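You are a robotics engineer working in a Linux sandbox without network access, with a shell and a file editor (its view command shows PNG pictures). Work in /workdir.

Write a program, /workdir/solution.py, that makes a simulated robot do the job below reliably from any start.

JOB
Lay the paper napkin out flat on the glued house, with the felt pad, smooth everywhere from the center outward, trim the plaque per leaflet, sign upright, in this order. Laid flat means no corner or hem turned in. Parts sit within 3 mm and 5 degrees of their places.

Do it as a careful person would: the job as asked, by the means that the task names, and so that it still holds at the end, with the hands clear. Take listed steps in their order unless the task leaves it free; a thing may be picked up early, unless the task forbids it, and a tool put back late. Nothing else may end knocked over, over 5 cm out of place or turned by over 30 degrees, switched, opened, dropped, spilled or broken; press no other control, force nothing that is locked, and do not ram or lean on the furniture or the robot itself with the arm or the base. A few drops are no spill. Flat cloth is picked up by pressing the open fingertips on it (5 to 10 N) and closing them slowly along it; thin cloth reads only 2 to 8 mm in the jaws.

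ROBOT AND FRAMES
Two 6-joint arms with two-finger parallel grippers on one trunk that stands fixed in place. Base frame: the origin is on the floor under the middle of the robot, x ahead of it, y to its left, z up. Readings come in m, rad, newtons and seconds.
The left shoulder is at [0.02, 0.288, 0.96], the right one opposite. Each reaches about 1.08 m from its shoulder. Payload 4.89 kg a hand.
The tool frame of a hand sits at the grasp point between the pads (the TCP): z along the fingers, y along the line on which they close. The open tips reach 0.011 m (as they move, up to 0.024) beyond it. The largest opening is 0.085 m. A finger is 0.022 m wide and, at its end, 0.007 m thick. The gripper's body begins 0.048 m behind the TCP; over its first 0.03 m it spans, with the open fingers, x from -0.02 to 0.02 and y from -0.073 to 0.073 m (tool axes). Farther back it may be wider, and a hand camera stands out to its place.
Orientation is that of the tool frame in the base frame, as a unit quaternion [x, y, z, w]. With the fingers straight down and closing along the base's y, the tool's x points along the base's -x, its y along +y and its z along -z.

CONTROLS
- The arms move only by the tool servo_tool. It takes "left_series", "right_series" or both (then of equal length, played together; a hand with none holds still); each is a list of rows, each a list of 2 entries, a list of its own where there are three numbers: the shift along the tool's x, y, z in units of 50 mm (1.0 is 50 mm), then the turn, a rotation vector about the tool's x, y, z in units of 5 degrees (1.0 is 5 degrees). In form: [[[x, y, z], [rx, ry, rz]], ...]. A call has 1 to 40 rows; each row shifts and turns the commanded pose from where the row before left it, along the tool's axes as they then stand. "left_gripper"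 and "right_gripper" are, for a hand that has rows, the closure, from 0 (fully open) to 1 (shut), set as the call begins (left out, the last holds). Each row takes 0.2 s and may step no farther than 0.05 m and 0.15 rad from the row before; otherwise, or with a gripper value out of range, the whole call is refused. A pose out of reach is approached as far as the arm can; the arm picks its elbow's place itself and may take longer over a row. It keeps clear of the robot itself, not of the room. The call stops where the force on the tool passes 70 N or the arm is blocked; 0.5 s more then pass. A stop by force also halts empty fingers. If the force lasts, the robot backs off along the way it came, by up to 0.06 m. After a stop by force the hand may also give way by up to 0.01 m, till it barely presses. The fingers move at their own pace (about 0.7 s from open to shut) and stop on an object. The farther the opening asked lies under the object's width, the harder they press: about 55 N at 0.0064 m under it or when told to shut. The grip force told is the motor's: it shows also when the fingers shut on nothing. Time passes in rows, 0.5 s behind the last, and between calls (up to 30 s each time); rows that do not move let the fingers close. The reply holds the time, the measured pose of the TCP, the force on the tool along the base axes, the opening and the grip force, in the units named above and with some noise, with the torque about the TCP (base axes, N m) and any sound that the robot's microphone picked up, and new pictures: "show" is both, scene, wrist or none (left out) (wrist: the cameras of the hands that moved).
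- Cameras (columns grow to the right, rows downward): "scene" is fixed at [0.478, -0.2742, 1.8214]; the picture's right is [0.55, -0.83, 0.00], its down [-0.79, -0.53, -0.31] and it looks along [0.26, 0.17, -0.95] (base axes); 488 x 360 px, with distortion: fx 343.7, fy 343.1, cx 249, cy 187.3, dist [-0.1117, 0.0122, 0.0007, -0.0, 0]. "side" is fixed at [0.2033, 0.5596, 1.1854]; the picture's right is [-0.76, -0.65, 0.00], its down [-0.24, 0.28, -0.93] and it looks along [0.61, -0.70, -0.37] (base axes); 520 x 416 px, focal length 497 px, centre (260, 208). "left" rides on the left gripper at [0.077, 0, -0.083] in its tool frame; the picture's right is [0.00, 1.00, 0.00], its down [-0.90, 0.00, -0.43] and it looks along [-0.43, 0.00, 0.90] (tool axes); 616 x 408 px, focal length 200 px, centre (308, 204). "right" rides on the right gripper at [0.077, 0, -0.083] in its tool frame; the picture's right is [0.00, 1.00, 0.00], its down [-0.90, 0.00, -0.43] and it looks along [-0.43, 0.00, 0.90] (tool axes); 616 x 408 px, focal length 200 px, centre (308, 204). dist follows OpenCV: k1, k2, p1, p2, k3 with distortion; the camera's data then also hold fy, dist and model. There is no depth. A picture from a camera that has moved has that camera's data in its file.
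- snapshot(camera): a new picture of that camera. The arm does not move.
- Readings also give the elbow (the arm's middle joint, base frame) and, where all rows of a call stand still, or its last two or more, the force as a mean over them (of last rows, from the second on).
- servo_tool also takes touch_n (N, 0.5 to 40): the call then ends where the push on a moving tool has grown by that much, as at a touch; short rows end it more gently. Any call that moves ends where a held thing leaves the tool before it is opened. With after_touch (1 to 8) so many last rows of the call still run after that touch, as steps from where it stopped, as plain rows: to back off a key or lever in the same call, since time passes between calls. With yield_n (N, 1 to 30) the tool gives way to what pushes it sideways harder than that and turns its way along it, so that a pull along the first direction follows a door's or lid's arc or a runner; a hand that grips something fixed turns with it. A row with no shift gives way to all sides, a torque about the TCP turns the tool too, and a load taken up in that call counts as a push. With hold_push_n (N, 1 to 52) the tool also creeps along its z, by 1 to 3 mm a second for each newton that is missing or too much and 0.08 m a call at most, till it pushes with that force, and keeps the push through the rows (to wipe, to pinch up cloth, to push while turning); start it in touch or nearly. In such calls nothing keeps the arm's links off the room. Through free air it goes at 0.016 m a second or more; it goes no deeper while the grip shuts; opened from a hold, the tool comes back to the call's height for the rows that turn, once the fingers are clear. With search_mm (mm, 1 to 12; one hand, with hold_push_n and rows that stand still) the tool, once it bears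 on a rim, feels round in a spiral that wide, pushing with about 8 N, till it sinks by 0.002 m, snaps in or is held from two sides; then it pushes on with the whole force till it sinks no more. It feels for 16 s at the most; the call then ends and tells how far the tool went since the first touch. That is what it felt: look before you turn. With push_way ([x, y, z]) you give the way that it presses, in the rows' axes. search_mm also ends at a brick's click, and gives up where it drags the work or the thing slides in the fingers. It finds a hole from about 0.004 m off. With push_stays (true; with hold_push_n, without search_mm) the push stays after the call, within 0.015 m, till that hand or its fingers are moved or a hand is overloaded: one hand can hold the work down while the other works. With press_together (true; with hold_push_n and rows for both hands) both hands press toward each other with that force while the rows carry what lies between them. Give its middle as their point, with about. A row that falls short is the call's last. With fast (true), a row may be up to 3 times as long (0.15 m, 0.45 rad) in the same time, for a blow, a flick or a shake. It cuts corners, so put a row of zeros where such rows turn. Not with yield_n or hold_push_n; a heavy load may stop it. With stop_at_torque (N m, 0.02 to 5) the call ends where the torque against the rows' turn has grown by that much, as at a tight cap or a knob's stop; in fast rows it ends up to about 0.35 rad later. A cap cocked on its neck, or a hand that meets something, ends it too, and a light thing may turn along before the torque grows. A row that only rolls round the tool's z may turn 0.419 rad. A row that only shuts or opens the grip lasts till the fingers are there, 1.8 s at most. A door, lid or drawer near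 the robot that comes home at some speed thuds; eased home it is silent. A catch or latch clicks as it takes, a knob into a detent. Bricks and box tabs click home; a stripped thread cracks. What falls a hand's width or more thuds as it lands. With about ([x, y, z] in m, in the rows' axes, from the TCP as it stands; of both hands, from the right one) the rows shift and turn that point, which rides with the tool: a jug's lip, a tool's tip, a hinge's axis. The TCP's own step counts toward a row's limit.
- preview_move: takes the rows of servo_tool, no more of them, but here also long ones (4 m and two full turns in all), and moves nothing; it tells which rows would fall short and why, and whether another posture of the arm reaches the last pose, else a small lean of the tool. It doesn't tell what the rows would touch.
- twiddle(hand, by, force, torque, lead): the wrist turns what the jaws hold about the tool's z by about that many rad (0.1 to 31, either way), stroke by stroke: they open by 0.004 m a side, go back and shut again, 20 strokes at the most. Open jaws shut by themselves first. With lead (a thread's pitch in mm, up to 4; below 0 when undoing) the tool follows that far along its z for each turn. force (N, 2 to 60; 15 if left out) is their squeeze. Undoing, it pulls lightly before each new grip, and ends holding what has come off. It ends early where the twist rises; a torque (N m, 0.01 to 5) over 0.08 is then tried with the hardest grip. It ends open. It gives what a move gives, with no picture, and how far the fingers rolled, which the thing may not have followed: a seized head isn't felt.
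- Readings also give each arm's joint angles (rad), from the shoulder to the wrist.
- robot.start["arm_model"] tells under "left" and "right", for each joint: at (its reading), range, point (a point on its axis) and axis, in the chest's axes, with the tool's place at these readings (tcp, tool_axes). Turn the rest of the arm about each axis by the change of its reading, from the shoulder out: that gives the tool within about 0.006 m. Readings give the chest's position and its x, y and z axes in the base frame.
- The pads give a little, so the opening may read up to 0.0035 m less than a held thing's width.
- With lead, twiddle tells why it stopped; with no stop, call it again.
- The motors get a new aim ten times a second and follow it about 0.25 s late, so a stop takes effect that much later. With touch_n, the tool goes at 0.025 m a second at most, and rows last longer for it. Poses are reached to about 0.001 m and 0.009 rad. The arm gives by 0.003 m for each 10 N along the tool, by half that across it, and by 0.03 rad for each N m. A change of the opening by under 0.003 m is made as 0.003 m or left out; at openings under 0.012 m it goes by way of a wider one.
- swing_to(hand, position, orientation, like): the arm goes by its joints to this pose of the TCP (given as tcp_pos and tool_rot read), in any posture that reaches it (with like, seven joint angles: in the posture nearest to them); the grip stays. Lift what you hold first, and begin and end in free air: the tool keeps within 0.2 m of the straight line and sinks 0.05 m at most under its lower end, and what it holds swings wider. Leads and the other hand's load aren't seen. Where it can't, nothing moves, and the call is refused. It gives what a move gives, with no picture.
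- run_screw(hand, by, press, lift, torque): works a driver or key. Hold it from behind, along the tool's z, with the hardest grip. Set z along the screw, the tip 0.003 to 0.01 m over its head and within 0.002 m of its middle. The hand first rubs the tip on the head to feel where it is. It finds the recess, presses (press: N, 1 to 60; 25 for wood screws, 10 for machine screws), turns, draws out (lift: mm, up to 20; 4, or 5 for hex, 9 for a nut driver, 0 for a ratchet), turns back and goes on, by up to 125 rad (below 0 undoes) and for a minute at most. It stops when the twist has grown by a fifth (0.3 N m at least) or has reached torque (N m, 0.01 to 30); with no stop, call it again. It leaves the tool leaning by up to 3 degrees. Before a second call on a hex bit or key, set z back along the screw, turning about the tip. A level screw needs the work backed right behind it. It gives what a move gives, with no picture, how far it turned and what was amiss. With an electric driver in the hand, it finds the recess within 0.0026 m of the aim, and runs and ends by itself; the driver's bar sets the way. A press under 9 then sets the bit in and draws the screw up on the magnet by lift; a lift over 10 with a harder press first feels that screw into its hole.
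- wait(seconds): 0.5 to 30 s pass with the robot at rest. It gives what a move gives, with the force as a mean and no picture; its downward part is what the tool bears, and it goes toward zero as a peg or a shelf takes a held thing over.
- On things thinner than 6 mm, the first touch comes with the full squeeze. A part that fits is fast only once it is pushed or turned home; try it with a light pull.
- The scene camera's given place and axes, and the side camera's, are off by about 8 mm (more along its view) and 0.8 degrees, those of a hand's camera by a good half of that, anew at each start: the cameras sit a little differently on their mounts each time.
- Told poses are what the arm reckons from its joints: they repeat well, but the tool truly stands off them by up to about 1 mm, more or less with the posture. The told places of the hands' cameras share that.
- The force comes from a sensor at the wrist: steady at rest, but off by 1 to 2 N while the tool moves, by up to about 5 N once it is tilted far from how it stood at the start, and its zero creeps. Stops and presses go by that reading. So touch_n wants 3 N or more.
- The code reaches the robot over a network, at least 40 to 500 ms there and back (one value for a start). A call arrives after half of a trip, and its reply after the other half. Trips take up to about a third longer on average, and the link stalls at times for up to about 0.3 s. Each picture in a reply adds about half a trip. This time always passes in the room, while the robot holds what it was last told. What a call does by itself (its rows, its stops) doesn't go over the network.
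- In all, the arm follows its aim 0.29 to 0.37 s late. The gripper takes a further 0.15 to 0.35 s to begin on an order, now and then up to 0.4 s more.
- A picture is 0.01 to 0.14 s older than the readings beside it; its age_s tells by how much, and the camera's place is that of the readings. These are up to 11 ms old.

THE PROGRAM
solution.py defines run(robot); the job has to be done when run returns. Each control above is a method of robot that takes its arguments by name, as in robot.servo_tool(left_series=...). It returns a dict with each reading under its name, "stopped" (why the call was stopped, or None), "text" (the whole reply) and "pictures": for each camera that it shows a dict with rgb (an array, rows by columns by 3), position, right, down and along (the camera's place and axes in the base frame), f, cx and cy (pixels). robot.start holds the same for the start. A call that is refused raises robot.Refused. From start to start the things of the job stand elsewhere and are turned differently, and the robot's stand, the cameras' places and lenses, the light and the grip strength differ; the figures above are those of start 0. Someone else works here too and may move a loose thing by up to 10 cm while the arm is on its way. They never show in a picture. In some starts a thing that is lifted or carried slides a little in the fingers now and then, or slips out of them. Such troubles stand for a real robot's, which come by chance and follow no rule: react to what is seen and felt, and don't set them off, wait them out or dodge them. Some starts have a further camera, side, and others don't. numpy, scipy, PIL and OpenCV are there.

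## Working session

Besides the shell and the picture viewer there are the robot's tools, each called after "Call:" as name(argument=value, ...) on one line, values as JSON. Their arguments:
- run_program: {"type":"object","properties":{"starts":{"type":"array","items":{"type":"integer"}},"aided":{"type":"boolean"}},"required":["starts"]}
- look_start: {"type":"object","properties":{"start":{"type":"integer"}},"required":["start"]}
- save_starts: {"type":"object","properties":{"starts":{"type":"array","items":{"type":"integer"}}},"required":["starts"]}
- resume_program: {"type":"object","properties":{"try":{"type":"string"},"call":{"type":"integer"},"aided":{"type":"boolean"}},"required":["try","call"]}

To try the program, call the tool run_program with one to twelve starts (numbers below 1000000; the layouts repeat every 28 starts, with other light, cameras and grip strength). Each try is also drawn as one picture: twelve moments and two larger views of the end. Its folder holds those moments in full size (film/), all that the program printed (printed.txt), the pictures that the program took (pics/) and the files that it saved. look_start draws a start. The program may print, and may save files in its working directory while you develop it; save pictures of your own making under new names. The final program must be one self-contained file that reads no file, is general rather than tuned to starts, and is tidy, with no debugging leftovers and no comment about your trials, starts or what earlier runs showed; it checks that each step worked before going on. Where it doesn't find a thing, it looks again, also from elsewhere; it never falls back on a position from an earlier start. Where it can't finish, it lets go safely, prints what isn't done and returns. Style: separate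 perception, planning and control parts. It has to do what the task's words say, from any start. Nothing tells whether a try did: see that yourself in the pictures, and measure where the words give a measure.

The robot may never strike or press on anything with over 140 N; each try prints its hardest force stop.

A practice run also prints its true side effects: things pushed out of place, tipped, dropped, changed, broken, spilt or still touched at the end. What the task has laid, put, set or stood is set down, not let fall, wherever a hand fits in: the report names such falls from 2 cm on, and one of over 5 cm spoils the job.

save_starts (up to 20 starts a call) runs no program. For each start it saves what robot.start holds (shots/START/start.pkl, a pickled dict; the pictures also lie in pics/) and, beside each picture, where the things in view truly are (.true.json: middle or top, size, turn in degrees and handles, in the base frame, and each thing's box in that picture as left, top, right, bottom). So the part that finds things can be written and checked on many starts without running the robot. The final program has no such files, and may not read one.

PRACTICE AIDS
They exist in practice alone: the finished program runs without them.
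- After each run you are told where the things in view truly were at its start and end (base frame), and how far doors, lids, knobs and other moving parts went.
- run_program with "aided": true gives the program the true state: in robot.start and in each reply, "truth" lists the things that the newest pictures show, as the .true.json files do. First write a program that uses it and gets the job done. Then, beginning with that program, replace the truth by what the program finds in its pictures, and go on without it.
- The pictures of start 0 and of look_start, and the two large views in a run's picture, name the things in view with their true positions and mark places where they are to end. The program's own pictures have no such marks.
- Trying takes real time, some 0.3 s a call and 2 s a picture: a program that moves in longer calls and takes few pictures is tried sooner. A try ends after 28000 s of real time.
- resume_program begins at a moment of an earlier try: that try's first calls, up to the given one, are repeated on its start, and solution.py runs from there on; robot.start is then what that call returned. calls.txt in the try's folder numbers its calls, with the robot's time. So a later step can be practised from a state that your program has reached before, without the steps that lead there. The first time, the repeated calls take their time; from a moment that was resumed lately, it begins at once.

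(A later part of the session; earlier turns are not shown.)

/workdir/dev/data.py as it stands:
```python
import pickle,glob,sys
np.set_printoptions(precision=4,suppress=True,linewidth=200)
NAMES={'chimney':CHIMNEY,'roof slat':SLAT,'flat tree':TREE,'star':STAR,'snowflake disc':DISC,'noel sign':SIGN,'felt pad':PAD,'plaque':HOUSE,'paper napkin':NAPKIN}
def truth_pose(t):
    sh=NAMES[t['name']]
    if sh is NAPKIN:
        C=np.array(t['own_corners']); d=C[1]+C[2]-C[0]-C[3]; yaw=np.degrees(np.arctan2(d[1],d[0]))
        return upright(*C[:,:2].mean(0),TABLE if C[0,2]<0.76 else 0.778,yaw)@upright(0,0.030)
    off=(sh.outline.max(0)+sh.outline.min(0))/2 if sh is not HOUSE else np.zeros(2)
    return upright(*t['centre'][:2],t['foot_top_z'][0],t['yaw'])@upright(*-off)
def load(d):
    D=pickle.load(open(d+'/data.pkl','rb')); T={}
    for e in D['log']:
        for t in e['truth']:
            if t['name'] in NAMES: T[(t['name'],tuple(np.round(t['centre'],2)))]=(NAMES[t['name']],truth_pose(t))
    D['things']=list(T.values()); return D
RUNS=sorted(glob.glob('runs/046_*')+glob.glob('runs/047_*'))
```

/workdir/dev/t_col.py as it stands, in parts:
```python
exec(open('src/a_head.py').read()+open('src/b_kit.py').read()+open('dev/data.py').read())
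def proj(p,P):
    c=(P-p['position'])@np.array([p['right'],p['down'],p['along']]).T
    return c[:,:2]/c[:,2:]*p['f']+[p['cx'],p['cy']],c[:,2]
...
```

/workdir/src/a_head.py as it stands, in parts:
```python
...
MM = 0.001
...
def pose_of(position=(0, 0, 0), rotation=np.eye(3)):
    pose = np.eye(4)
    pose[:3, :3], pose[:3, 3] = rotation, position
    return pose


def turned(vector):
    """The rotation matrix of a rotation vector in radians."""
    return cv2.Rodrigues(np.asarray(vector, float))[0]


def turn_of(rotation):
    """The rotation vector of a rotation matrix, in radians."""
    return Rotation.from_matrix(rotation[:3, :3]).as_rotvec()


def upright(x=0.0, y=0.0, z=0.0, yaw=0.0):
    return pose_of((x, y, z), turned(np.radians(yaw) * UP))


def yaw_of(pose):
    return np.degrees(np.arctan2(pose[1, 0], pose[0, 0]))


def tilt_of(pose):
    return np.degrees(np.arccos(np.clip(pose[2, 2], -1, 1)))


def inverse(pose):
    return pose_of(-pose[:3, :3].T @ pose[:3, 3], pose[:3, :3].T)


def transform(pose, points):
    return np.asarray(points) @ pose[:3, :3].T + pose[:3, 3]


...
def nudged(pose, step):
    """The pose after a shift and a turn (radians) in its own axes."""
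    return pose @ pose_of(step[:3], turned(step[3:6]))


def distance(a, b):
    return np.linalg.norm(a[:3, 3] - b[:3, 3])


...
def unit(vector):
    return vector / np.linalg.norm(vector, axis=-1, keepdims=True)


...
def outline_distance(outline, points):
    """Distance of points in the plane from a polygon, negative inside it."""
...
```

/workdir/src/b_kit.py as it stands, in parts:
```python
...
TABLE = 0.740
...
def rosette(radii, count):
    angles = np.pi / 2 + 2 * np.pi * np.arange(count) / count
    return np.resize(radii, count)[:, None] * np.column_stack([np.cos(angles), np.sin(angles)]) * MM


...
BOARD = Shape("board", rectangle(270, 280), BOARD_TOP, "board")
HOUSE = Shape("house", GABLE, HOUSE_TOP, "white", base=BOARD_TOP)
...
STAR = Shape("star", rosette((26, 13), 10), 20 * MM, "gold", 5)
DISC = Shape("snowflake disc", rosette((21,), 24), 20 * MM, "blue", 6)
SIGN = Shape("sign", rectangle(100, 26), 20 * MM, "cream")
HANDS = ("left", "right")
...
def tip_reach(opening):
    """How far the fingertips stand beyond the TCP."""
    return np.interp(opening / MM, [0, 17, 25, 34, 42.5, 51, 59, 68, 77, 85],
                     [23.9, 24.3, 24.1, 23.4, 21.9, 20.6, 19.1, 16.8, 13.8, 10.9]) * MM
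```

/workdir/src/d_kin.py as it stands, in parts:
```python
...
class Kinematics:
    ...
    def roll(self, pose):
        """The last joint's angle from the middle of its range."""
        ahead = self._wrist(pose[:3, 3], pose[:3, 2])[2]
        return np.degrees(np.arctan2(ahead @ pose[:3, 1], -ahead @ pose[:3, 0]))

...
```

View /workdir/v/a.png

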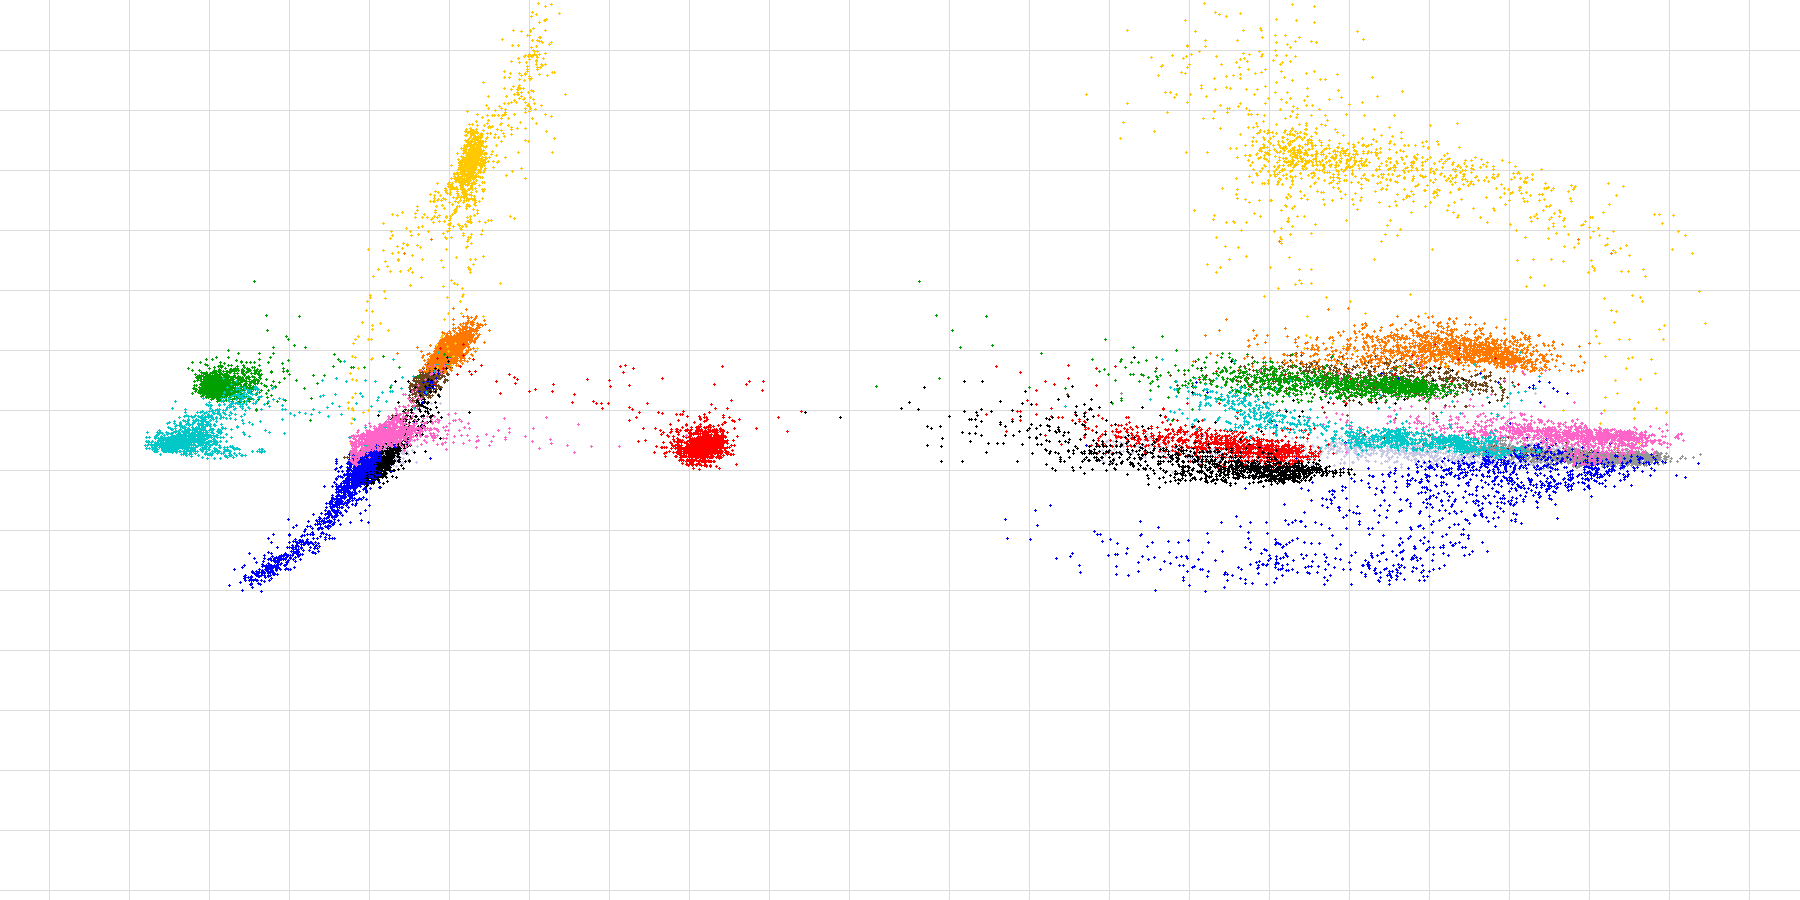

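```bash
cd /workdir; python3 - <<'E'
s=open('src/b_kit.py').read()
s=s.replace("rosette((21,), 24)","rosette((21,), 36)")
s+='''
def hand_boxes(opening):
    """The hand as boxes in the tool frame, each by its low and high corner; finger pads first."""
    inner, tip = opening / 2 / MM, tip_reach(opening) / MM
    finger = [((-11, inner, tip - 38), (11, inner + 8, tip)),
              ((-14, inner, tip - 46), (14, inner + 18, tip - 34)),
              ((-14, inner, tip - 66), (14, inner + 31, tip - 45)),
              ((-20, 10 + max(inner - 25, 0), -95), (20, max(inner + 31, 66), tip - 60))]
    boxes = []
    for (x0, y0, z0), (x1, y1, z1) in finger:
        boxes += [((x0, y0, z0), (x1, y1, z1)), ((x0, -y1, z0), (x1, -y0, z1))]
    boxes += [((-20, -30, -80), (20, 30, -62)), ((-38, -48, -200), (38, 48, -76)),
              ((-59, -25, -130), (-30, 25, -72)), ((38, -22, -125), (100, 22, -75))]
    return np.array(boxes, float) * MM


def box_corners(box):
    return np.array(list(itertools.product(*box.T)))

'''
open('src/b_kit.py','w').write(s)
E
cat > src/c_see.py <<'E'

# ======================================================================================
# Perception
# ======================================================================================

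@dataclass(eq=False)
class Eye:
    """What is learnt about one hand's camera: how it truly sits, and the tint it gives the table."""
    mount: np.ndarray
    error: np.ndarray = field(default_factory=lambda: np.eye(4))
    wood: np.ndarray = None


@dataclass(frozen=True)
class Area:
    """A rectangle in a plane, cut into square cells; rows run along y."""
    low: tuple
    high: tuple
    cell: float

    @classmethod
    def around(cls, centre, reach, cell):
        return cls(tuple(centre[:2] - reach), tuple(centre[:2] + reach), cell)

    @property
    def points(self):
        x, y = (np.arange(low, high + 1e-9, self.cell) for low, high in zip(self.low, self.high))
        return np.stack(np.meshgrid(x, y), axis=-1)

    def index(self, points):
        return (np.asarray(points)[..., :2] - self.low) / self.cell


WORKTOP = Area((0.54, -0.72), (1.10, 0.56), 2 * MM)


def ramp(value, zero, one):
    return np.clip((value - zero) / (one - zero), 0, 1)


def likeness_of(colour, warm, yellow, light):
    """How much a tint (log red/green, log green/blue, log green, over the table's) is a colour."""
    grey = ramp(yellow, -0.14, -0.28) * ramp(warm, -0.50, -0.36)
    recipes = {
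        "red": lambda: ramp(warm, 0.18, 0.48),
        "green": lambda: ramp(warm, -0.22, -0.44) * ramp(yellow, -0.30, -0.20),
        "teal": lambda: ramp(warm, -0.22, -0.46) * ramp(yellow, -0.08, -0.20) * ramp(yellow, -0.6, -0.45),
        "gold": lambda: ramp(yellow, 0.12, 0.40),
        "blue": lambda: ramp(yellow, -0.22, -0.44) * ramp(warm, 0.1, -0.1) * ramp(warm - yellow, -0.1, 0.1),
        "dark": lambda: np.maximum(grey * ramp(light, -0.25, -0.55), ramp(light, -1.15, -1.55))
        * ramp(abs(warm + 0.16), 0.34, 0.22),
        "cream": lambda: ramp(yellow, -0.12, -0.24) * ramp(warm, -0.42, -0.30) * ramp(light, -0.8, -0.45),
        "white": lambda: grey * ramp(warm, 0.02, -0.08) * ramp(light, -0.8, -0.45),
        "checked": lambda: grey * ramp(warm, 0.1, 0.0) * ramp(yellow, -0.6, -0.48),
        "board": lambda: ramp(yellow + warm + 0.3 * light, -0.10, -0.26),
        "table": lambda: ramp(abs(yellow - 0.02), 0.22, 0.14) * ramp(abs(warm), 0.17, 0.10)
        * ramp(light, -1.3, -1.0),
    }
    return recipes[colour]().astype(np.float32)


def camera_pose(picture):
    axes = np.column_stack([picture["right"], picture["down"], picture["along"]])
    return pose_of(picture["position"], Rotation.from_matrix(axes).as_matrix())


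def sample(image, pixels):
    """The image's values at pixel coordinates, given as an array of rows of them."""
    return cv2.remap(image, (pixels - 0.5).astype(np.float32), None, cv2.INTER_LINEAR)


def fill(image, corners, value=1):
    cv2.fillPoly(image, [np.round(np.clip(corners, -4e3, 4e3) * 16).astype(np.int32)], value, shift=4)


class View:
    """One picture of a hand's camera."""

    def __init__(self, picture, eye, opening):
        self.eye, self.opening = eye, opening
        self.rgb = picture["rgb"].astype(np.float32)
        self.told = camera_pose(picture)
        self.focal, self.centre = picture["f"], np.array([picture["cx"], picture["cy"]])
        logs = np.log(cv2.GaussianBlur(self.rgb, (0, 0), 0.7) + 8)
        self.tint = np.dstack([logs[..., 0] - logs[..., 1], logs[..., 1] - logs[..., 2], logs[..., 1]])
        self._likeness = {}

    @property
    def pose(self):
        return self.told @ self.eye.error

    @property
    def tool(self):
        return self.told @ inverse(self.eye.mount)

    def project(self, points):
        seen = transform(inverse(self.pose), points)
        return seen[..., :2] / np.maximum(seen[..., 2:], 1e-3) * self.focal + self.centre

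    def clear(self, margin=3):
        """Where the picture isn't hidden by the hand."""
        hand = np.zeros(self.rgb.shape[:2], np.uint8)
        hand[[0, -1]] = hand[:, [0, -1]] = 1
        for box in hand_boxes(self.opening)[:-2]:
            corners = box_corners(box)
            corners[:, 2] = np.maximum(corners[:, 2], -0.1)
            pixels = self.project(transform(self.tool, corners)).astype(np.float32)
            fill(hand, cv2.convexHull(pixels)[:, 0] - 0.5)
        return 1 - cv2.dilate(hand, np.ones((2 * margin + 1,) * 2, np.uint8))

    def likeness(self, colour):
        if colour not in self._likeness:
            warm, yellow = np.moveaxis(self.tint[..., :2] - self.eye.wood, 2, 0)
            wood = (abs(warm) < 0.1) & (abs(yellow) < 0.15)
            light = self.tint[..., 2] - np.percentile(self.tint[wood, 2] if wood.any() else 5.0, 80)
            self._likeness[colour] = likeness_of(colour, warm, yellow, light)
        return self._likeness[colour]

    def pixels_of(self, area, plane):
        """Where the cells of an area in the xy plane of a pose lie in the picture."""
        points = area.points
        return self.project(transform(plane, np.dstack([points, np.zeros(points.shape[:2])])))


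def table_tint(views):
    """The commonest tint on the worktop, which is that of the table's wood."""
    area = replace(WORKTOP, cell=5 * MM)
    tints = []
    for view in views:
        pixels = view.pixels_of(area, upright(z=TABLE))
        tints.append(sample(view.tint, pixels)[sample(view.clear(12), pixels) > 0][:, :2])
    tints = np.vstack(tints)
    tints = tints[tints.sum(1) > np.percentile(tints.sum(1), 40)]
    middle = np.median(tints, axis=0)
    return np.median(tints[np.linalg.norm(tints - middle, axis=1) < 0.1], axis=0)


def draw_prism(image, pixels):
    """Fills the picture of a prism, given by its bottom corners and then its top corners."""
    bottom, top = np.split(pixels, 2)
    for face in (bottom, top, *np.stack([bottom, top, np.roll(top, 1, 0), np.roll(bottom, 1, 0)], 1)):
        fill(image, face)


def silhouette(shape, pose, view):
    mask = np.zeros(view.rgb.shape[:2], np.uint8)
    draw_prism(mask, view.project(transform(pose, shape.corners)) - 0.5)
    return mask


def contour(shape, pose, view, clear):
    """Points on the visible rim of a shape, with their pixels and the outward normals there."""
    eye = transform(inverse(pose), view.pose[:3, 3])
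    here, ahead = shape.outline, np.roll(shape.outline, -1, axis=0)
    outward = unit(ahead - here) @ [[0, -1], [1, 0]]
    facing = ((eye[:2] - here) * outward).sum(1) > 0
    edges = []
    for a, b, normal, faces, last in zip(here, ahead, outward, facing, np.roll(facing, 1)):
        if faces != (eye[2] > shape.height):
            edges.append(([*a, shape.height], [*b, shape.height], [*-normal, -1]))
        if faces != (eye[2] < shape.base):
            edges.append(([*a, shape.base], [*b, shape.base], [*-normal, 1]))
        if faces != last:
            edges.append(([*a, shape.base], [*a, shape.height], [*unit(b - a), 0]))
    points, along, inward = [], [], []
    for a, b, inside in np.array(edges):
        length = np.linalg.norm(b - a)
        count = int(length * view.focal / np.linalg.norm((a + b) / 2 - eye) / 2.5) + 1
        points.append(a + (np.arange(count)[:, None] + 0.5) / count * (b - a))
        along.append(np.tile((b - a) / length, (count, 1)))
        inward.append(np.tile(inside, (count, 1)))
    points, along, inward = (np.vstack(part) for part in (points, along, inward))
    pixels, ahead, within = (view.project(transform(pose, points + 0.1 * MM * step))
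                             for step in (0, along, inward))
    normals = unit(ahead - pixels + 1e-9) @ [[0, -1], [1, 0]]
    normals *= -np.sign(((within - pixels) * normals).sum(1, keepdims=True))
    beside = np.stack([pixels, pixels + 2.5 * normals], axis=1)
    shown = sample(clear, beside).all(1) & (sample(silhouette(shape, pose, view), beside)[:, 1] == 0)
    return points[shown], pixels[shown], normals[shown]


def find_edges(view, colour, pixels, normals, search):
    """How far along each normal the colour ends, and how plainly. A short search is a fine one."""
    step, side = 0.25, 10
    offsets = np.arange(-search - side * step, search + side * step + 0.01, step)
    line = pixels[:, None] + offsets[:, None] * normals[:, None]
    like = sample(view.likeness(colour), line)
    contrast = ndimage.correlate1d(like, np.r_[np.ones(side), 0, -np.ones(side)] / side, axis=1)
    if search > 2:
        plain = contrast * (1 - 0.4 * abs(offsets) / search)
    else:
        tones = sample(view.rgb, line)
        across = unit(tones[:, 4:side + 2].mean(1) - tones[:, -side - 2:-4].mean(1) + 1e-6)
        plain = -ndimage.gaussian_filter1d((tones * across[:, None]).sum(2), 2.0, axis=1, order=1)
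    best = plain[:, side:-side].argmax(1) + side
    before, peak, after = (plain[np.arange(len(best)), best + k] for k in (-1, 0, 1))
    between = np.clip(0.5 * (before - after) / np.minimum(before - 2 * peak + after, -1e-6), -1, 1)
    return offsets[best] + step * between, ramp(contrast[np.arange(len(best)), best], 0.1, 0.4)


@dataclass
class Fit:
    pose: np.ndarray
    support: float  # the share of the visible rim that lies on an edge of the right colour
    length: float   # the visible rim, in points


ON_TABLE = np.array([20 * MM, 20 * MM, 0, 0, 0, 0.5])


def fit_pose(bodies, pose, views, spread=ON_TABLE, searches=(8, 4, 2, 2), axes=np.eye(3),
             calibrate=False, blockers=()):
    """Moves a rigid group of (shape, place in the group) till its rims lie on the pictures' edges.

    `spread` is how far it may well be off, in shifts along and turns (radians) about `axes`.
    With `calibrate`, the views are of one camera, and the way it sits is corrected too.
    `blockers` are (shape, pose) of things in front of the group.
    """
    spread = np.r_[spread, np.repeat([8 * MM, 0.015], 3) * calibrate, 0.4]
    total = np.zeros(13)
    for search in searches:
        matches, rim = [], 0
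        for view in views:
            clear = view.clear()
            for shape, place in blockers:
                clear &= 1 - cv2.dilate(silhouette(shape, place, view), np.ones((7, 7), np.uint8))
            for shape, place in bodies:
                points, pixels, normals = contour(shape, pose @ place, view, clear)
                if len(points):
                    offsets, weights = find_edges(view, shape.colour, pixels, normals, search)
                    edges = pixels + offsets[:, None] * normals
                    matches.append((view, transform(place, points), edges, normals, weights))
                    rim += len(points)
        if rim < 8:
            return Fit(pose, 0.0, rim)
        weights = np.concatenate([match[-1] for match in matches])
        for _ in range(4):
            misses, slopes = (np.concatenate(part) for part in
                              zip(*(edge_misses(pose, axes, *match[:-1]) for match in matches)))
            misses -= total[12]
            trust = weights / (1 + (misses / (0.3 * search)) ** 2)
            slopes = slopes * spread
            normal = slopes.T @ (slopes * trust[:, None]) + np.eye(13)
            pull = slopes.T @ (trust * misses) + total / np.maximum(spread, 1e-12)
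            step = -np.linalg.solve(normal, pull) * spread
            total += step
            pose = pose_of(pose[:3, 3] + axes @ step[:3], turned(axes @ step[3:6]) @ pose[:3, :3])
            if calibrate:
                views[0].eye.error = nudged(views[0].eye.error, step[6:12])
    return Fit(pose, np.mean(weights * ramp(abs(misses), 1.3, 0.7)), rim)


def edge_misses(pose, axes, view, points, edges, normals):
    """By how many pixels the points miss their edges, and how that changes with the unknowns."""
    arms = points @ pose[:3, :3].T
    seen = transform(inverse(view.pose), arms + pose[:3, 3])
    flat = seen[:, :2] / seen[:, 2:]
    misses = ((flat * view.focal + view.centre - edges) * normals).sum(1)
    in_camera = np.column_stack([normals, -(normals * flat).sum(1)]) * view.focal / seen[:, 2:]
    in_base = in_camera @ view.pose[:3, :3].T
    return misses, np.column_stack([in_base @ axes, np.cross(arms, in_base) @ axes, -in_camera,
                                    -np.cross(seen, in_camera), -np.ones(len(seen))])


def colour_map(colour, views, area, z):
    """The likeness to a colour on a level plane, from the views that look down on it best."""
    total = weight = 1e-9
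    for view in views:
        pixels = view.pixels_of(area, upright(z=z))
        aside = np.linalg.norm(area.points - view.pose[:2, 3], axis=2) / (view.pose[2, 3] - z)
        share = sample(view.clear(), pixels) / (1 + aside ** 2) ** 5
        total, weight = total + share * sample(view.likeness(colour), pixels), weight + share
    return (total / weight * (weight > 1e-8)).astype(np.float32)


def stencil(shape, pose, cell):
    """Weights that answer to a shape's footprint and to its lack just round it."""
    corners = transform(pose, shape.corners)[:, :2] / cell
    half = int(abs(corners).max()) + 7
    inside = np.zeros((2 * half + 1,) * 2, np.uint8)
    draw_prism(inside, corners + half)
    gap = cv2.distanceTransform(1 - inside, cv2.DIST_L2, 3) * cell
    border = (gap > 2 * MM) & (gap < 10 * MM)
    return (inside / inside.sum() - border / border.sum()).astype(np.float32)


def sightings(shape, views, area, floor=TABLE, rest=np.eye(4), count=3):
    """The likeliest poses of a shape that lies in a given way on a floor, the best first."""
    heights = transform(rest, shape.corners)[:, 2]
    evidence = colour_map(shape.colour, views, area, floor + (heights.min() + heights.max()) / 2)
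    yaws = np.arange(0, 360 / (shape.symmetry if tilt_of(rest) < 1 else 1), 8.0)
    answers = np.array([cv2.filter2D(evidence, -1, stencil(shape, upright(yaw=yaw) @ rest, area.cell),
                                     borderType=cv2.BORDER_CONSTANT) for yaw in yaws])
    best, points, found = answers.max(0), area.points, []
    for _ in range(count):
        cell = np.unravel_index(best.argmax(), best.shape)
        if best[cell] < 0.25:
            break
        pose = upright(*points[cell], floor, yaws[answers[:, cell[0], cell[1]].argmax()])
        near = nearest_views(views, pose)
        tries = [pose] if shape.symmetry % 2 == 0 else [pose, pose @ upright(yaw=180)]
        fits = [fit_pose([(shape, rest)], start, near) for start in tries]
        fit = max(fits, key=lambda fit: fit.support)
        found.append(replace(fit, pose=fit.pose @ rest))
        footprint = transform(pose @ rest, shape.corners)[:, :2].astype(np.float32)
        hull = cv2.convexHull(footprint)[:, 0]
        best[outline_distance(hull, points.reshape(-1, 2)).reshape(best.shape) < 10 * MM] = 0
    return sorted(found, key=lambda fit: -fit.support)


def nearest_views(views, pose, count=2):
    def remoteness(view):
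        shown = sample(view.clear(10), view.project(pose[None, None, :3, 3]))[0, 0]
        return distance(view.pose, pose) + (not shown)
    return sorted(views, key=remoteness)[:count]

E
cat > dev/lib.py <<'E'
import glob as _g
exec(''.join(open(f).read() for f in sorted(_g.glob('/workdir/src/[a-e]_*.py')))+open('/workdir/dev/data.py').read())
import time
def mkviews(D):
    eyes={}; V=[]
    for e in D['log']:
        h=e['side']
        if h not in eyes: eyes[h]=Eye(inverse(e['tool'])@camera_pose(e['picture']))
        v=View(e['picture'],eyes[h],e['opening']); v.tag=e['tag']; v.side=h; V.append(v)
    for h in eyes: eyes[h].wood=table_tint([v for v in V if v.side==h and v.tag=='survey'])
    return eyes,V
def err(shape,p,T):
    d=inverse(T)@p; per=360/shape.symmetry
    return d[:2,3]*1e3,(yaw_of(d)+per/2)%per-per/2
def calibrated(D,show=False):
    eyes,V=mkviews(D); P={}
    for h in HANDS:
        f=sightings(HOUSE,[v for v in V if v.side==h and v.tag=='survey'],WORKTOP,count=2)[0]
        g=fit_pose([(HOUSE,np.eye(4))],f.pose,[v for v in V if v.side==h and v.tag=='calib'],searches=(16,8,4,2,2),calibrate=True)
        P[h]=g.pose; T=[T for s,T in D['things'] if s is HOUSE][0]
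        if show: print(h,eyes[h].wood.round(2),'%.2f %.2f'%(f.support,g.support),'cam',(eyes[h].error[:3,3]*1e3).round(1),np.degrees(turn_of(eyes[h].error)).round(2),'house',np.round(g.pose[:2,3]*1e3-T[:2,3]*1e3,1),'%.2f'%err(HOUSE,g.pose,T)[1])
    return eyes,V,P
def overlay(v,things,s=2,mask=True):
    im=cv2.resize(v.rgb[...,::-1].astype(np.uint8),None,fx=s,fy=s,interpolation=cv2.INTER_CUBIC); cl=v.clear()
    if mask:
        c,_=cv2.findContours(cv2.resize(v.clear(0),None,fx=s,fy=s,interpolation=cv2.INTER_NEAREST),cv2.RETR_LIST,cv2.CHAIN_APPROX_NONE); cv2.drawContours(im,c,-1,(0,255,255),1)
    for sh,T in things:
        for p in contour(sh,T,v,cl)[1]: cv2.circle(im,tuple(np.round((p*s-0.5)*16).astype(int)),12,(255,0,255),-1,shift=4)
    return im
def sheet(ims,cols,name='v/a.png'):
    H=max(i.shape[0] for i in ims); W=max(i.shape[1] for i in ims); M=np.zeros((-(-len(ims)//cols)*H,cols*W,3),np.uint8)
    for k,i in enumerate(ims): M[k//cols*H:k//cols*H+i.shape[0],k%cols*W:k%cols*W+i.shape[1]]=i if i.ndim==3 else i[...,None]
    cv2.imwrite('/workdir/'+name,M)
E
cat > dev/t1.py <<'E'
exec(open('dev/lib.py').read())
for d in RUNS:
    t=time.time(); D=load(d); print(d); eyes,V,P=calibrated(D,True)
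print(time.time()-t)
sheet([overlay(v,[(HOUSE,P[v.side]),(BOARD,P[v.side])],1.5) for v in V if v.tag=='calib'][:4],2)
E
python3 dev/t1.py
```

```text
runs/046_start0
left [0.29 0.37] 0.82 0.99 cam [ 0.1  1.  -0.2] [-0.33 -0.21 -0.56] house [0.  0.7] 0.51
right [0.27 0.38] 0.66 0.98 cam [ 2.7  1.7 -6.1] [-0.49 -0.25  0.32] house [0.2 0.6] -0.14
runs/046_start2
left [0.22 0.35] 1.00 1.00 cam [-4.6  0.6  0.6] [ 0.43 -0.41 -0.07] house [ 0.4 -0.3] -0.20
right [0.2  0.35] 0.88 1.00 cam [ 3.  -3.6 -0.5] [ 0.04  0.32 -0.33] house [-1.  -0.2] 0.20
runs/047_start35
left [0.23 0.36] 0.17 0.15 cam [  1.7  10.8 -13.3] [ 0.1  -0.85  0.22] house [-47.5 247.8] -90.70
right [0.24 0.36] 0.86 0.99 cam [3.8 3.9 1.3] [-0.24  0.28 -1.25] house [ 0.8 -2.2] 0.59
runs/047_start37
left [0.22 0.33] 0.79 1.00 cam [ 7.1 -0.9 -8. ] [ 0.22 -0.32  0.69] house [1.1 0.2] -1.19
right [0.16 0.3 ] 0.44 0.45 cam [-1.7  0.6  3.8] [0.25 0.15 0.05] house [-27.4  31.3] -90.56
runs/047_start38
left [0.24 0.37] 0.81 1.00 cam [-3.2  4.4  4.4] [-0.    0.3   0.09] house [ 0.2 -1. ] 0.19
right [0.24 0.36] 0.62 0.96 cam [-0.  -5.6 -1.6] [-0.44  0.32 -0.07] house [-1.9 -0.1] 0.19
runs/047_start42
left [0.19 0.3 ] 0.92 1.00 cam [-5.4  4.4  1. ] [ 0.05 -0.39  0.71] house [ 0.2 -1.1] -0.28
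right [0.2 0.3] 0.76 0.98 cam [-3.6 -0.9 -0.9] [0.05 0.43 0.35] house [-1. -1.] -0.22
runs/047_start43
left [0.2  0.31] 0.92 0.99 cam [-1.  -1.1  3.7] [ 0.18 -0.4   0.52] house [1.2 0.4] -0.73
right [0.23 0.32] 0.79 0.98 cam [2.9 0.6 3.1] [ 0.04 -0.03 -0.29] house [ 0.1 -2. ] -0.05
runs/047_start49
left [0.23 0.31] 0.99 1.00 cam [ 2.6  0.7 -2. ] [-0.12 -0.34 -0.13] house [-1.8  1.2] 0.15
right [0.2 0.3] 0.65 0.96 cam [ 0.  -2.2  5.2] [-0.52 -0.08  0.41] house [0.4 1.4] -0.38
runs/047_start59
left [0.23 0.35] 0.89 1.00 cam [-3.2 -0.1 -5.6] [ 0.31  0.21 -0.63] house [-0.6  1.6] 1.38
right [0.23 0.36] 0.51 0.97 cam [-1.4  0.7  3.5] [-0.77 -0.39 -0.36] house [1.6 0.9] 0.30
runs/047_start69
left [0.23 0.38] 0.67 1.00 cam [-0.4  2.8 -6.8] [-0.14 -0.35 -0.09] house [-0.7 -1.4] -0.66
right [0.23 0.37] 0.69 0.94 cam [ 2.9 -0.9 -1.4] [0.24 0.09 0.05] house [-2.8 -0.6] -0.65
1.9127211570739746
```

View /workdir/v/a.png

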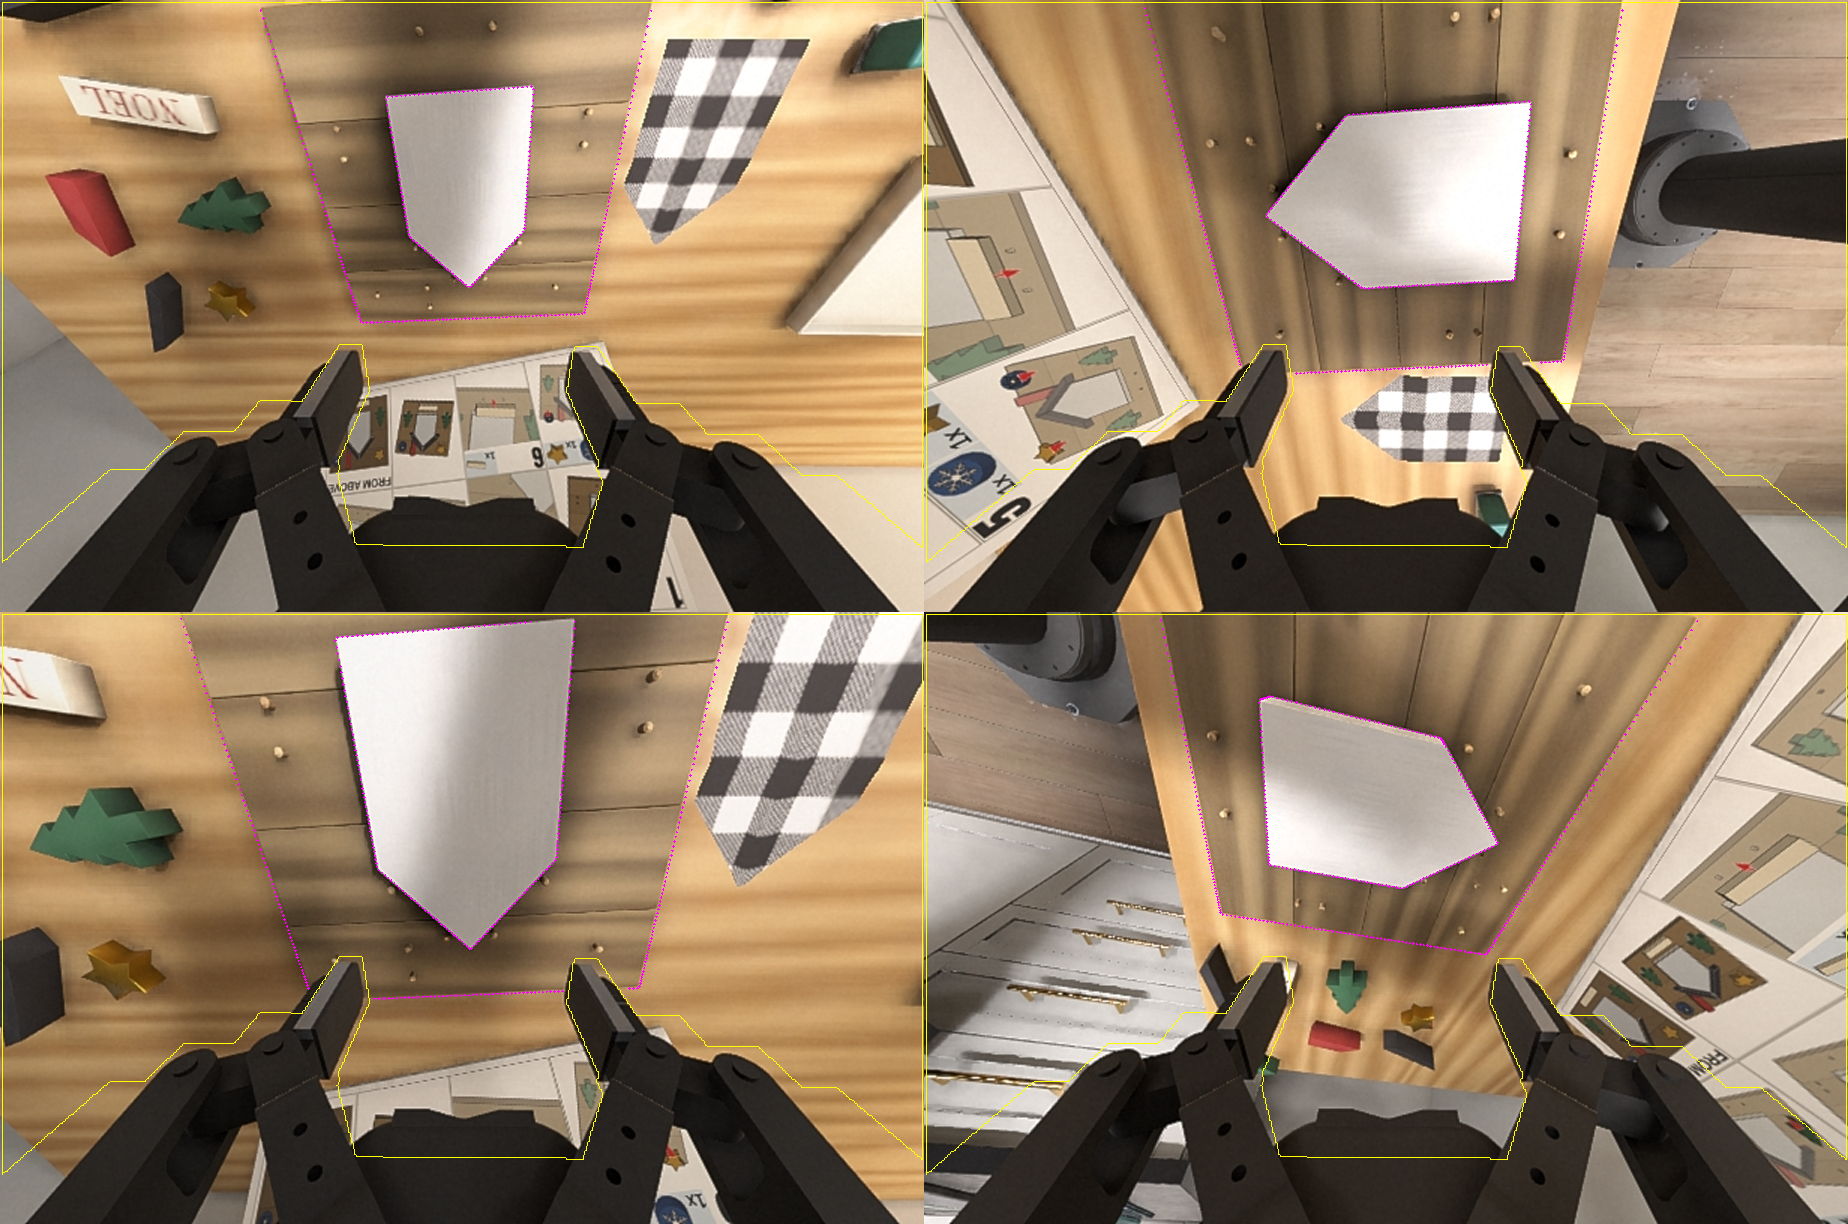

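```bash
cd /workdir; python3 - <<'E'
s=open('src/b_kit.py').read()
s=s.replace("""              ((-14, inner, tip - 46), (14, inner + 18, tip - 34)),""","""              ((-11, inner, tip - 38), (11, inner + 13, tip - 10)),
              ((-14, inner, tip - 46), (14, inner + 18, tip - 34)),""").replace("((-20, -30, -80), (20, 30, -62)), ((-38, -48, -200), (38, 48, -76))","((-20, -30, -80), (20, 30, -58)), ((-36, -48, -200), (36, 48, -70))")
open('src/b_kit.py','w').write(s)
E
cat > dev/t2.py <<'E'
exec(open('dev/lib.py').read())
I=np.eye(4)
for d in RUNS[2:8]:
    D=load(d); eyes,V=mkviews(D); T=[T for s,T in D['things'] if s is HOUSE][0]; print(d)
    for h in HANDS:
        C=[v for v in V if v.side==h and v.tag=='calib']
        g=fit_pose([(HOUSE,I)],T,C,searches=(16,8,4,2,2),calibrate=True)
        for bodies,views,sp in (([(HOUSE,I)],C,ON_TABLE),([(HOUSE,I),(BOARD,I)],C,ON_TABLE),([(HOUSE,I),(BOARD,I)],[v for v in V if v.side==h],ON_TABLE),([(HOUSE,I),(BOARD,I)],[v for v in V if v.side==h],np.array([.02,.02,.02,.02,.02,.5]))):
            g=fit_pose(bodies,g.pose,views,spread=sp,searches=(4,2,2,2),calibrate=True)
            e=[fit_pose(bodies,g.pose,[v],searches=(4,2,2)).pose for v in C]
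            print(' ',h[0],'%.2f'%g.support,(eyes[h].error[:3,3]*1e3).round(1),np.degrees(turn_of(eyes[h].error)).round(2),'|',np.round((g.pose[:3,3]-T[:3,3])*1e3,1),np.degrees(turn_of(g.pose@inverse(T))).round(2),'| views',np.round([distance(p,g.pose)*1e3 for p in e],1))
E
python3 dev/t2.py
```

```text
runs/047_start35
  l 1.00 [-3.6  2.1  1.6] [-0.35 -0.38  1.29] | [0.4 0.3 0. ] [ 0.    0.   -1.34] | views [0.1 0.2 0.1 0.3 0.1]
  l 0.70 [-3.4  3.3 -0.4] [-0.28 -0.22  0.66] | [0.3 0.1 0. ] [ 0.    0.   -0.73] | views [0.2 0.2 0.1 0.7 0.2]
  l 0.62 [-3.5  3.3  0.9] [-0.17 -0.11  0.4 ] | [0.4 0.1 0. ] [ 0.    0.   -0.47] | views [0.1 0.2 0.1 0.7 0.1]
  l 0.62 [-3.6  3.4  0.9] [-0.15 -0.09  0.4 ] | [ 0.4  0.1 -0. ] [ 0.08  0.17 -0.48] | views [0.1 0.2 0.2 0.7 0.1]
  r 0.99 [3.7 3.8 1.2] [-0.26  0.56 -1.98] | [ 0.8 -2.2  0. ] [0.   0.   1.36] | views [0.2 0.2 0.2 0.2 0.2]
  r 0.73 [ 3.2  4.7 -0.5] [-0.26  0.2  -0.59] | [ 0.8 -2.4  0. ] [ 0.    0.   -0.05] | views [0.2 0.3 0.1 0.5 0.2]
  r 0.56 [3.3 4.6 0.6] [-0.15  0.05 -0.2 ] | [ 0.8 -2.2  0. ] [ 0.    0.   -0.47] | views [0.1 0.3 0.1 0.5 0.2]
  r 0.56 [3.3 4.3 1.6] [-0.14  0.05 -0.2 ] | [ 0.9 -2.2 -1.1] [-0.01  0.06 -0.48] | views [0.2 0.4 0.1 0.2 0.1]
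runs/047_start37
  l 1.00 [ 7.2 -0.8 -8. ] [ 0.23 -0.44  0.99] | [1.1 0.3 0. ] [ 0.    0.   -1.51] | views [0.1 0.1 0.  0.2 0.3]
  l 0.80 [  7.3  -0.2 -10.6] [ 0.14 -0.28  0.45] | [1.1 0.2 0. ] [ 0.    0.   -0.95] | views [0.3 0.2 0.  0.6 0.4]
  l 0.79 [ 6.9 -0.8 -9.5] [ 0.14 -0.06  0.05] | [ 1.  -0.1  0. ] [ 0.    0.   -0.48] | views [0.2 0.  0.1 0.8 0.4]
  l 0.79 [ 6.7 -1.3 -8.4] [ 0.14 -0.02  0.03] | [ 1.2 -0.2 -1.4] [ 0.07  0.09 -0.46] | views [0.3 0.1 0.  0.6 0.1]
  r 1.00 [-1.2  0.5  4.6] [ 0.33 -0.03  0.21] | [ 0.3 -1.2  0. ] [ 0.    0.   -0.75] | views [0.1 0.1 0.  0.1 0.1]
  r 0.80 [-1.6  1.1  2.6] [0.26 0.03 0.32] | [ 0.2 -1.3  0. ] [ 0.    0.   -0.89] | views [0.3 0.4 0.  0.2 0.2]
  r 0.68 [-2.3  0.7  3.4] [ 0.25  0.33 -0.03] | [ 0.3 -1.4  0. ] [ 0.    0.   -0.42] | views [0.2 0.5 0.2 0.2 0.3]
  r 0.69 [-2.1  0.3  4.3] [ 0.27  0.3  -0.04] | [ 0.4 -1.3 -1.2] [-0.14  0.11 -0.45] | views [0.2 0.5 0.1 0.1 0.3]
runs/047_start38
  l 1.00 [-3.2  4.4  4.4] [0.   0.3  0.09] | [ 0.2 -1.   0. ] [0.  0.  0.2] | views [0.2 0.2 0.2 0.1 0.3]
  l 0.86 [-3.6  5.2  2.6] [-0.01  0.34  0.25] | [ 0.4 -1.1  0. ] [0.   0.   0.11] | views [0.1 0.3 0.5 0.3 0.4]
  l 0.81 [-4.2  5.2  3.8] [0.09 0.53 0.1 ] | [ 0.4 -1.2  0. ] [0.   0.   0.36] | views [0.3 0.3 0.5 0.3 0.5]
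  l 0.82 [-4.2  4.4  5.2] [0.08 0.53 0.06] | [ 0.6 -1.4 -1.5] [-0.1   0.06  0.36] | views [0.3 0.2 0.5 0.2 0.2]
  r 0.96 [-0.  -5.6 -1.6] [-0.45  0.34 -0.13] | [-1.9 -0.1  0. ] [0.   0.   0.25] | views [0.1 0.1 0.2 0.2 0.1]
  r 0.81 [ 0.3 -4.8 -3.8] [-0.47  0.12  0.33] | [-1.9 -0.2  0. ] [ 0.    0.   -0.24] | views [0.1 0.2 0.4 0.  0.2]
  r 0.65 [-0.2 -5.1 -3. ] [-0.45  0.4  -0.2 ] | [-1.9 -0.3  0. ] [0.   0.   0.38] | views [0.1 0.  0.5 0.2 0.1]
  r 0.65 [-0.1 -5.2 -2.4] [-0.43  0.36 -0.19] | [-1.8 -0.2 -0.6] [-0.28  0.14  0.3 ] | views [0.1 0.1 0.5 0.2 0.1]
runs/047_start42
  l 1.00 [-5.5  4.4  1. ] [ 0.06 -0.51  1.12] | [ 0.2 -1.1  0. ] [ 0.    0.   -0.69] | views [0.4 0.3 0.5 0.2 0.5]
  l 0.71 [-5.1  4.5 -0.7] [-0.08 -0.46  0.64] | [ 0.1 -1.1  0. ] [ 0.    0.   -0.27] | views [0.5 0.3 0.3 0.3 0.6]
  l 0.62 [-5.7  4.8  1.5] [ 0.16 -0.1   0.03] | [ 0.2 -1.2  0. ] [0.   0.   0.48] | views [0.4 0.2 0.6 0.5 0.5]
  l 0.62 [-5.8  3.9  3.2] [ 0.17 -0.07 -0.01] | [ 0.5 -1.3 -2.1] [0.21 0.05 0.52] | views [0.4 0.1 0.6 0.4 0.4]
  r 0.98 [-3.7 -0.9 -0.9] [0.05 0.41 0.43] | [-1. -1.  0.] [ 0.    0.   -0.31] | views [0.2 0.2 0.  0.2 0.3]
  r 0.59 [-3.6 -1.1 -2.6] [-0.15  0.44  0.29] | [-1.1 -1.   0. ] [ 0.    0.   -0.15] | views [0.1 0.3 0.4 0.2 0.3]
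  r 0.49 [-3.9 -1.3 -1.4] [-0.09  0.69 -0.27] | [-0.9 -1.   0. ] [0.   0.   0.49] | views [0.3 0.1 0.3 0.3 0.4]
  r 0.49 [-3.7 -1.8 -0.1] [-0.06  0.65 -0.25] | [-0.8 -1.  -1.5] [-0.24  0.1   0.49] | views [0.2 0.  0.4 0.2 0.1]
runs/047_start43
  l 0.99 [-1.  -1.1  3.7] [ 0.18 -0.48  0.78] | [1.3 0.4 0. ] [ 0.    0.   -0.99] | views [0.3 0.1 0.8 0.3 0.3]
  l 0.80 [-1.  -1.   2.1] [ 0.05 -0.26  0.14] | [1.3 0.4 0. ] [ 0.    0.   -0.35] | views [0.3 0.2 0.5 0.4 0.4]
  l 0.77 [-1.  -1.1  3.3] [ 0.14 -0.2  -0.02] | [1.3 0.3 0. ] [ 0.    0.   -0.18] | views [0.3 0.2 0.8 0.4 0.3]
  l 0.76 [-1.2 -1.9  4.7] [ 0.11 -0.17 -0.03] | [ 1.6  0.2 -1.8] [ 0.15 -0.03 -0.15] | views [0.1 0.1 0.9 0.3 0.2]
  r 0.98 [2.9 0.7 3.1] [ 0.05  0.   -0.41] | [ 0.1 -2.   0. ] [0.   0.   0.08] | views [0.2 0.1 0.7 0.1 0.1]
  r 0.68 [2.9 0.7 1.7] [-0.07 -0.19  0.13] | [ 0.1 -1.9  0. ] [ 0.    0.   -0.48] | views [0.4 0.2 0.4 0.1 0.2]
  r 0.53 [2.9 1.5 3.9] [ 0.32 -0.11 -0.12] | [ 0.6 -2.   0. ] [ 0.   0.  -0.2] | views [1.  0.3 0.3 0.2 0.3]
  r 0.52 [3.  1.3 4.2] [ 0.31 -0.13 -0.11] | [ 0.7 -2.  -0.5] [-0.1   0.05 -0.2 ] | views [1.1 0.3 0.3 0.2 0.4]
runs/047_start49
  l 1.00 [ 2.6  0.7 -2. ] [-0.13 -0.35 -0.13] | [-1.8  1.2  0. ] [0.   0.   0.15] | views [0.2 0.2 0.1 0.1 0.2]
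  l 0.85 [ 2.2  1.8 -4. ] [-0.07 -0.29  0.02] | [-1.7  1.1  0. ] [0.   0.   0.01] | views [0.3 0.3 0.3 0.2 0.3]
  l 0.84 [ 2.1  1.5 -2.5] [-0.   -0.31  0.17] | [-1.8  1.   0. ] [ 0.    0.   -0.12] | views [0.5 0.2 0.3 0.3 0.3]
  l 0.84 [ 2.1  1.  -1.2] [ 0.   -0.3   0.15] | [-1.5  0.9 -1.5] [ 0.08  0.09 -0.09] | views [0.4 0.1 0.5 0.1 0.1]
  r 0.96 [ 0.1 -2.3  5.2] [-0.53 -0.15  0.57] | [0.4 1.4 0. ] [ 0.    0.   -0.56] | views [0.2 0.2 0.  1.  0.2]
  r 0.82 [ 0.5 -1.2  3.8] [-0.43 -0.29  0.63] | [0.4 1.4 0. ] [ 0.    0.   -0.69] | views [0.5 0.3 0.  1.  0.1]
  r 0.65 [ 0.1 -1.7  4.8] [-0.44  0.    0.09] | [0.5 1.3 0. ] [ 0.    0.   -0.05] | views [0.6 0.2 0.2 0.9 0.3]
  r 0.65 [ 0.2 -1.9  5.4] [-0.42 -0.03  0.1 ] | [ 0.7  1.4 -0.9] [-0.2   0.13 -0.11] | views [0.6 0.1 0.3 1.  0.1]
```

```bash
cd /workdir; cat > dev/t3.py <<'E'
exec(open('dev/lib.py').read())
I=np.eye(4); S={}
for d in RUNS:
    D=load(d); eyes,V=mkviews(D); T=[T for s,T in D['things'] if s is HOUSE][0]
    for h in HANDS:
        C=[v for v in V if v.side==h and v.tag=='calib']; A=[v for v in V if v.side==h and v.tag in('calib','survey')]
        g=fit_pose([(HOUSE,I)],T,C,searches=(16,8,4,2),calibrate=True)
        g=fit_pose([(HOUSE,I)],g.pose,[v for v in V if v.side==h],searches=(4,2,2,2),calibrate=True)
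        for v in A:
            for sh in (HOUSE,BOARD):
                P,px,n=contour(sh,g.pose,v,v.clear())
                if not len(P): continue
                o,w=find_edges(v,sh.colour,px,n,2)
                k=np.linalg.norm(transform(g.pose,P)-v.pose[:3,3],axis=1)/200*1e3
                for p,oo,ww,kk in zip(P,o,w,k):
                    lev='top' if abs(p[2]-sh.height)<1e-6 else 'bot' if abs(p[2]-sh.base)<1e-6 else 'ver'
                    m=(sh.outline+np.roll(sh.outline,-1,0))/2
                    i=np.argmin([outline_distance(np.array([sh.outline[j],sh.outline[(j+1)%len(m)]]),p[None,:2])[0] for j in range(len(m))]) if np.random.rand()<0.15 else -1
                    if i>=0: S.setdefault((sh.name,lev,v.tag,i if lev=='top' else 9),[]).append((oo,ww,kk))
for k in sorted(S):
    a=np.array(S[k]); g=a[a[:,1]>0.8]
    if len(g)>20: print(k,len(a),'good %.2f'%(len(g)/len(a)),'px med %.2f iqr %.2f'%(np.median(g[:,0]),np.subtract(*np.percentile(g[:,0],[75,25]))),'mm/px %.2f'%g[:,2].mean())
E
python3 dev/t3.py
```

```text
('board', 'bot', 'survey', 9) 568 good 0.27 px med -0.20 iqr 0.44 mm/px 2.39
('board', 'top', 'calib', np.int64(0)) 767 good 0.69 px med -0.57 iqr 0.52 mm/px 1.48
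('board', 'top', 'calib', np.int64(1)) 915 good 0.49 px med -0.58 iqr 0.69 mm/px 1.48
('board', 'top', 'calib', np.int64(2)) 861 good 0.41 px med -0.55 iqr 0.49 mm/px 1.48
('board', 'top', 'calib', np.int64(3)) 826 good 0.41 px med -0.52 iqr 0.55 mm/px 1.47
('board', 'top', 'survey', np.int64(0)) 219 good 0.75 px med -0.38 iqr 0.40 mm/px 2.70
('board', 'top', 'survey', np.int64(1)) 261 good 0.59 px med -0.25 iqr 0.44 mm/px 2.68
('board', 'top', 'survey', np.int64(2)) 259 good 0.37 px med -0.27 iqr 0.45 mm/px 2.61
('board', 'top', 'survey', np.int64(3)) 223 good 0.48 px med -0.28 iqr 0.44 mm/px 2.75
('house', 'bot', 'calib', 9) 243 good 0.93 px med 0.10 iqr 0.43 mm/px 1.21
('house', 'bot', 'survey', 9) 345 good 0.78 px med 0.01 iqr 0.35 mm/px 2.39
('house', 'top', 'calib', np.int64(0)) 490 good 1.00 px med -0.13 iqr 0.30 mm/px 1.15
('house', 'top', 'calib', np.int64(1)) 435 good 1.00 px med 0.27 iqr 0.24 mm/px 1.15
('house', 'top', 'calib', np.int64(2)) 379 good 1.00 px med 0.25 iqr 0.30 mm/px 1.14
('house', 'top', 'calib', np.int64(3)) 527 good 1.00 px med -0.11 iqr 0.35 mm/px 1.16
('house', 'top', 'calib', np.int64(4)) 479 good 1.00 px med 0.25 iqr 0.35 mm/px 1.18
('house', 'top', 'survey', np.int64(0)) 92 good 1.00 px med -0.02 iqr 0.22 mm/px 2.53
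('house', 'top', 'survey', np.int64(1)) 78 good 1.00 px med 0.22 iqr 0.18 mm/px 2.40
('house', 'top', 'survey', np.int64(2)) 61 good 1.00 px med 0.30 iqr 0.17 mm/px 2.49
('house', 'top', 'survey', np.int64(3)) 82 good 1.00 px med 0.02 iqr 0.31 mm/px 2.46
('house', 'top', 'survey', np.int64(4)) 88 good 1.00 px med 0.21 iqr 0.31 mm/px 2.51
('house', 'ver', 'calib', 9) 83 good 0.96 px med -0.00 iqr 0.53 mm/px 1.20
('house', 'ver', 'survey', 9) 77 good 0.95 px med -0.04 iqr 0.53 mm/px 2.42
```

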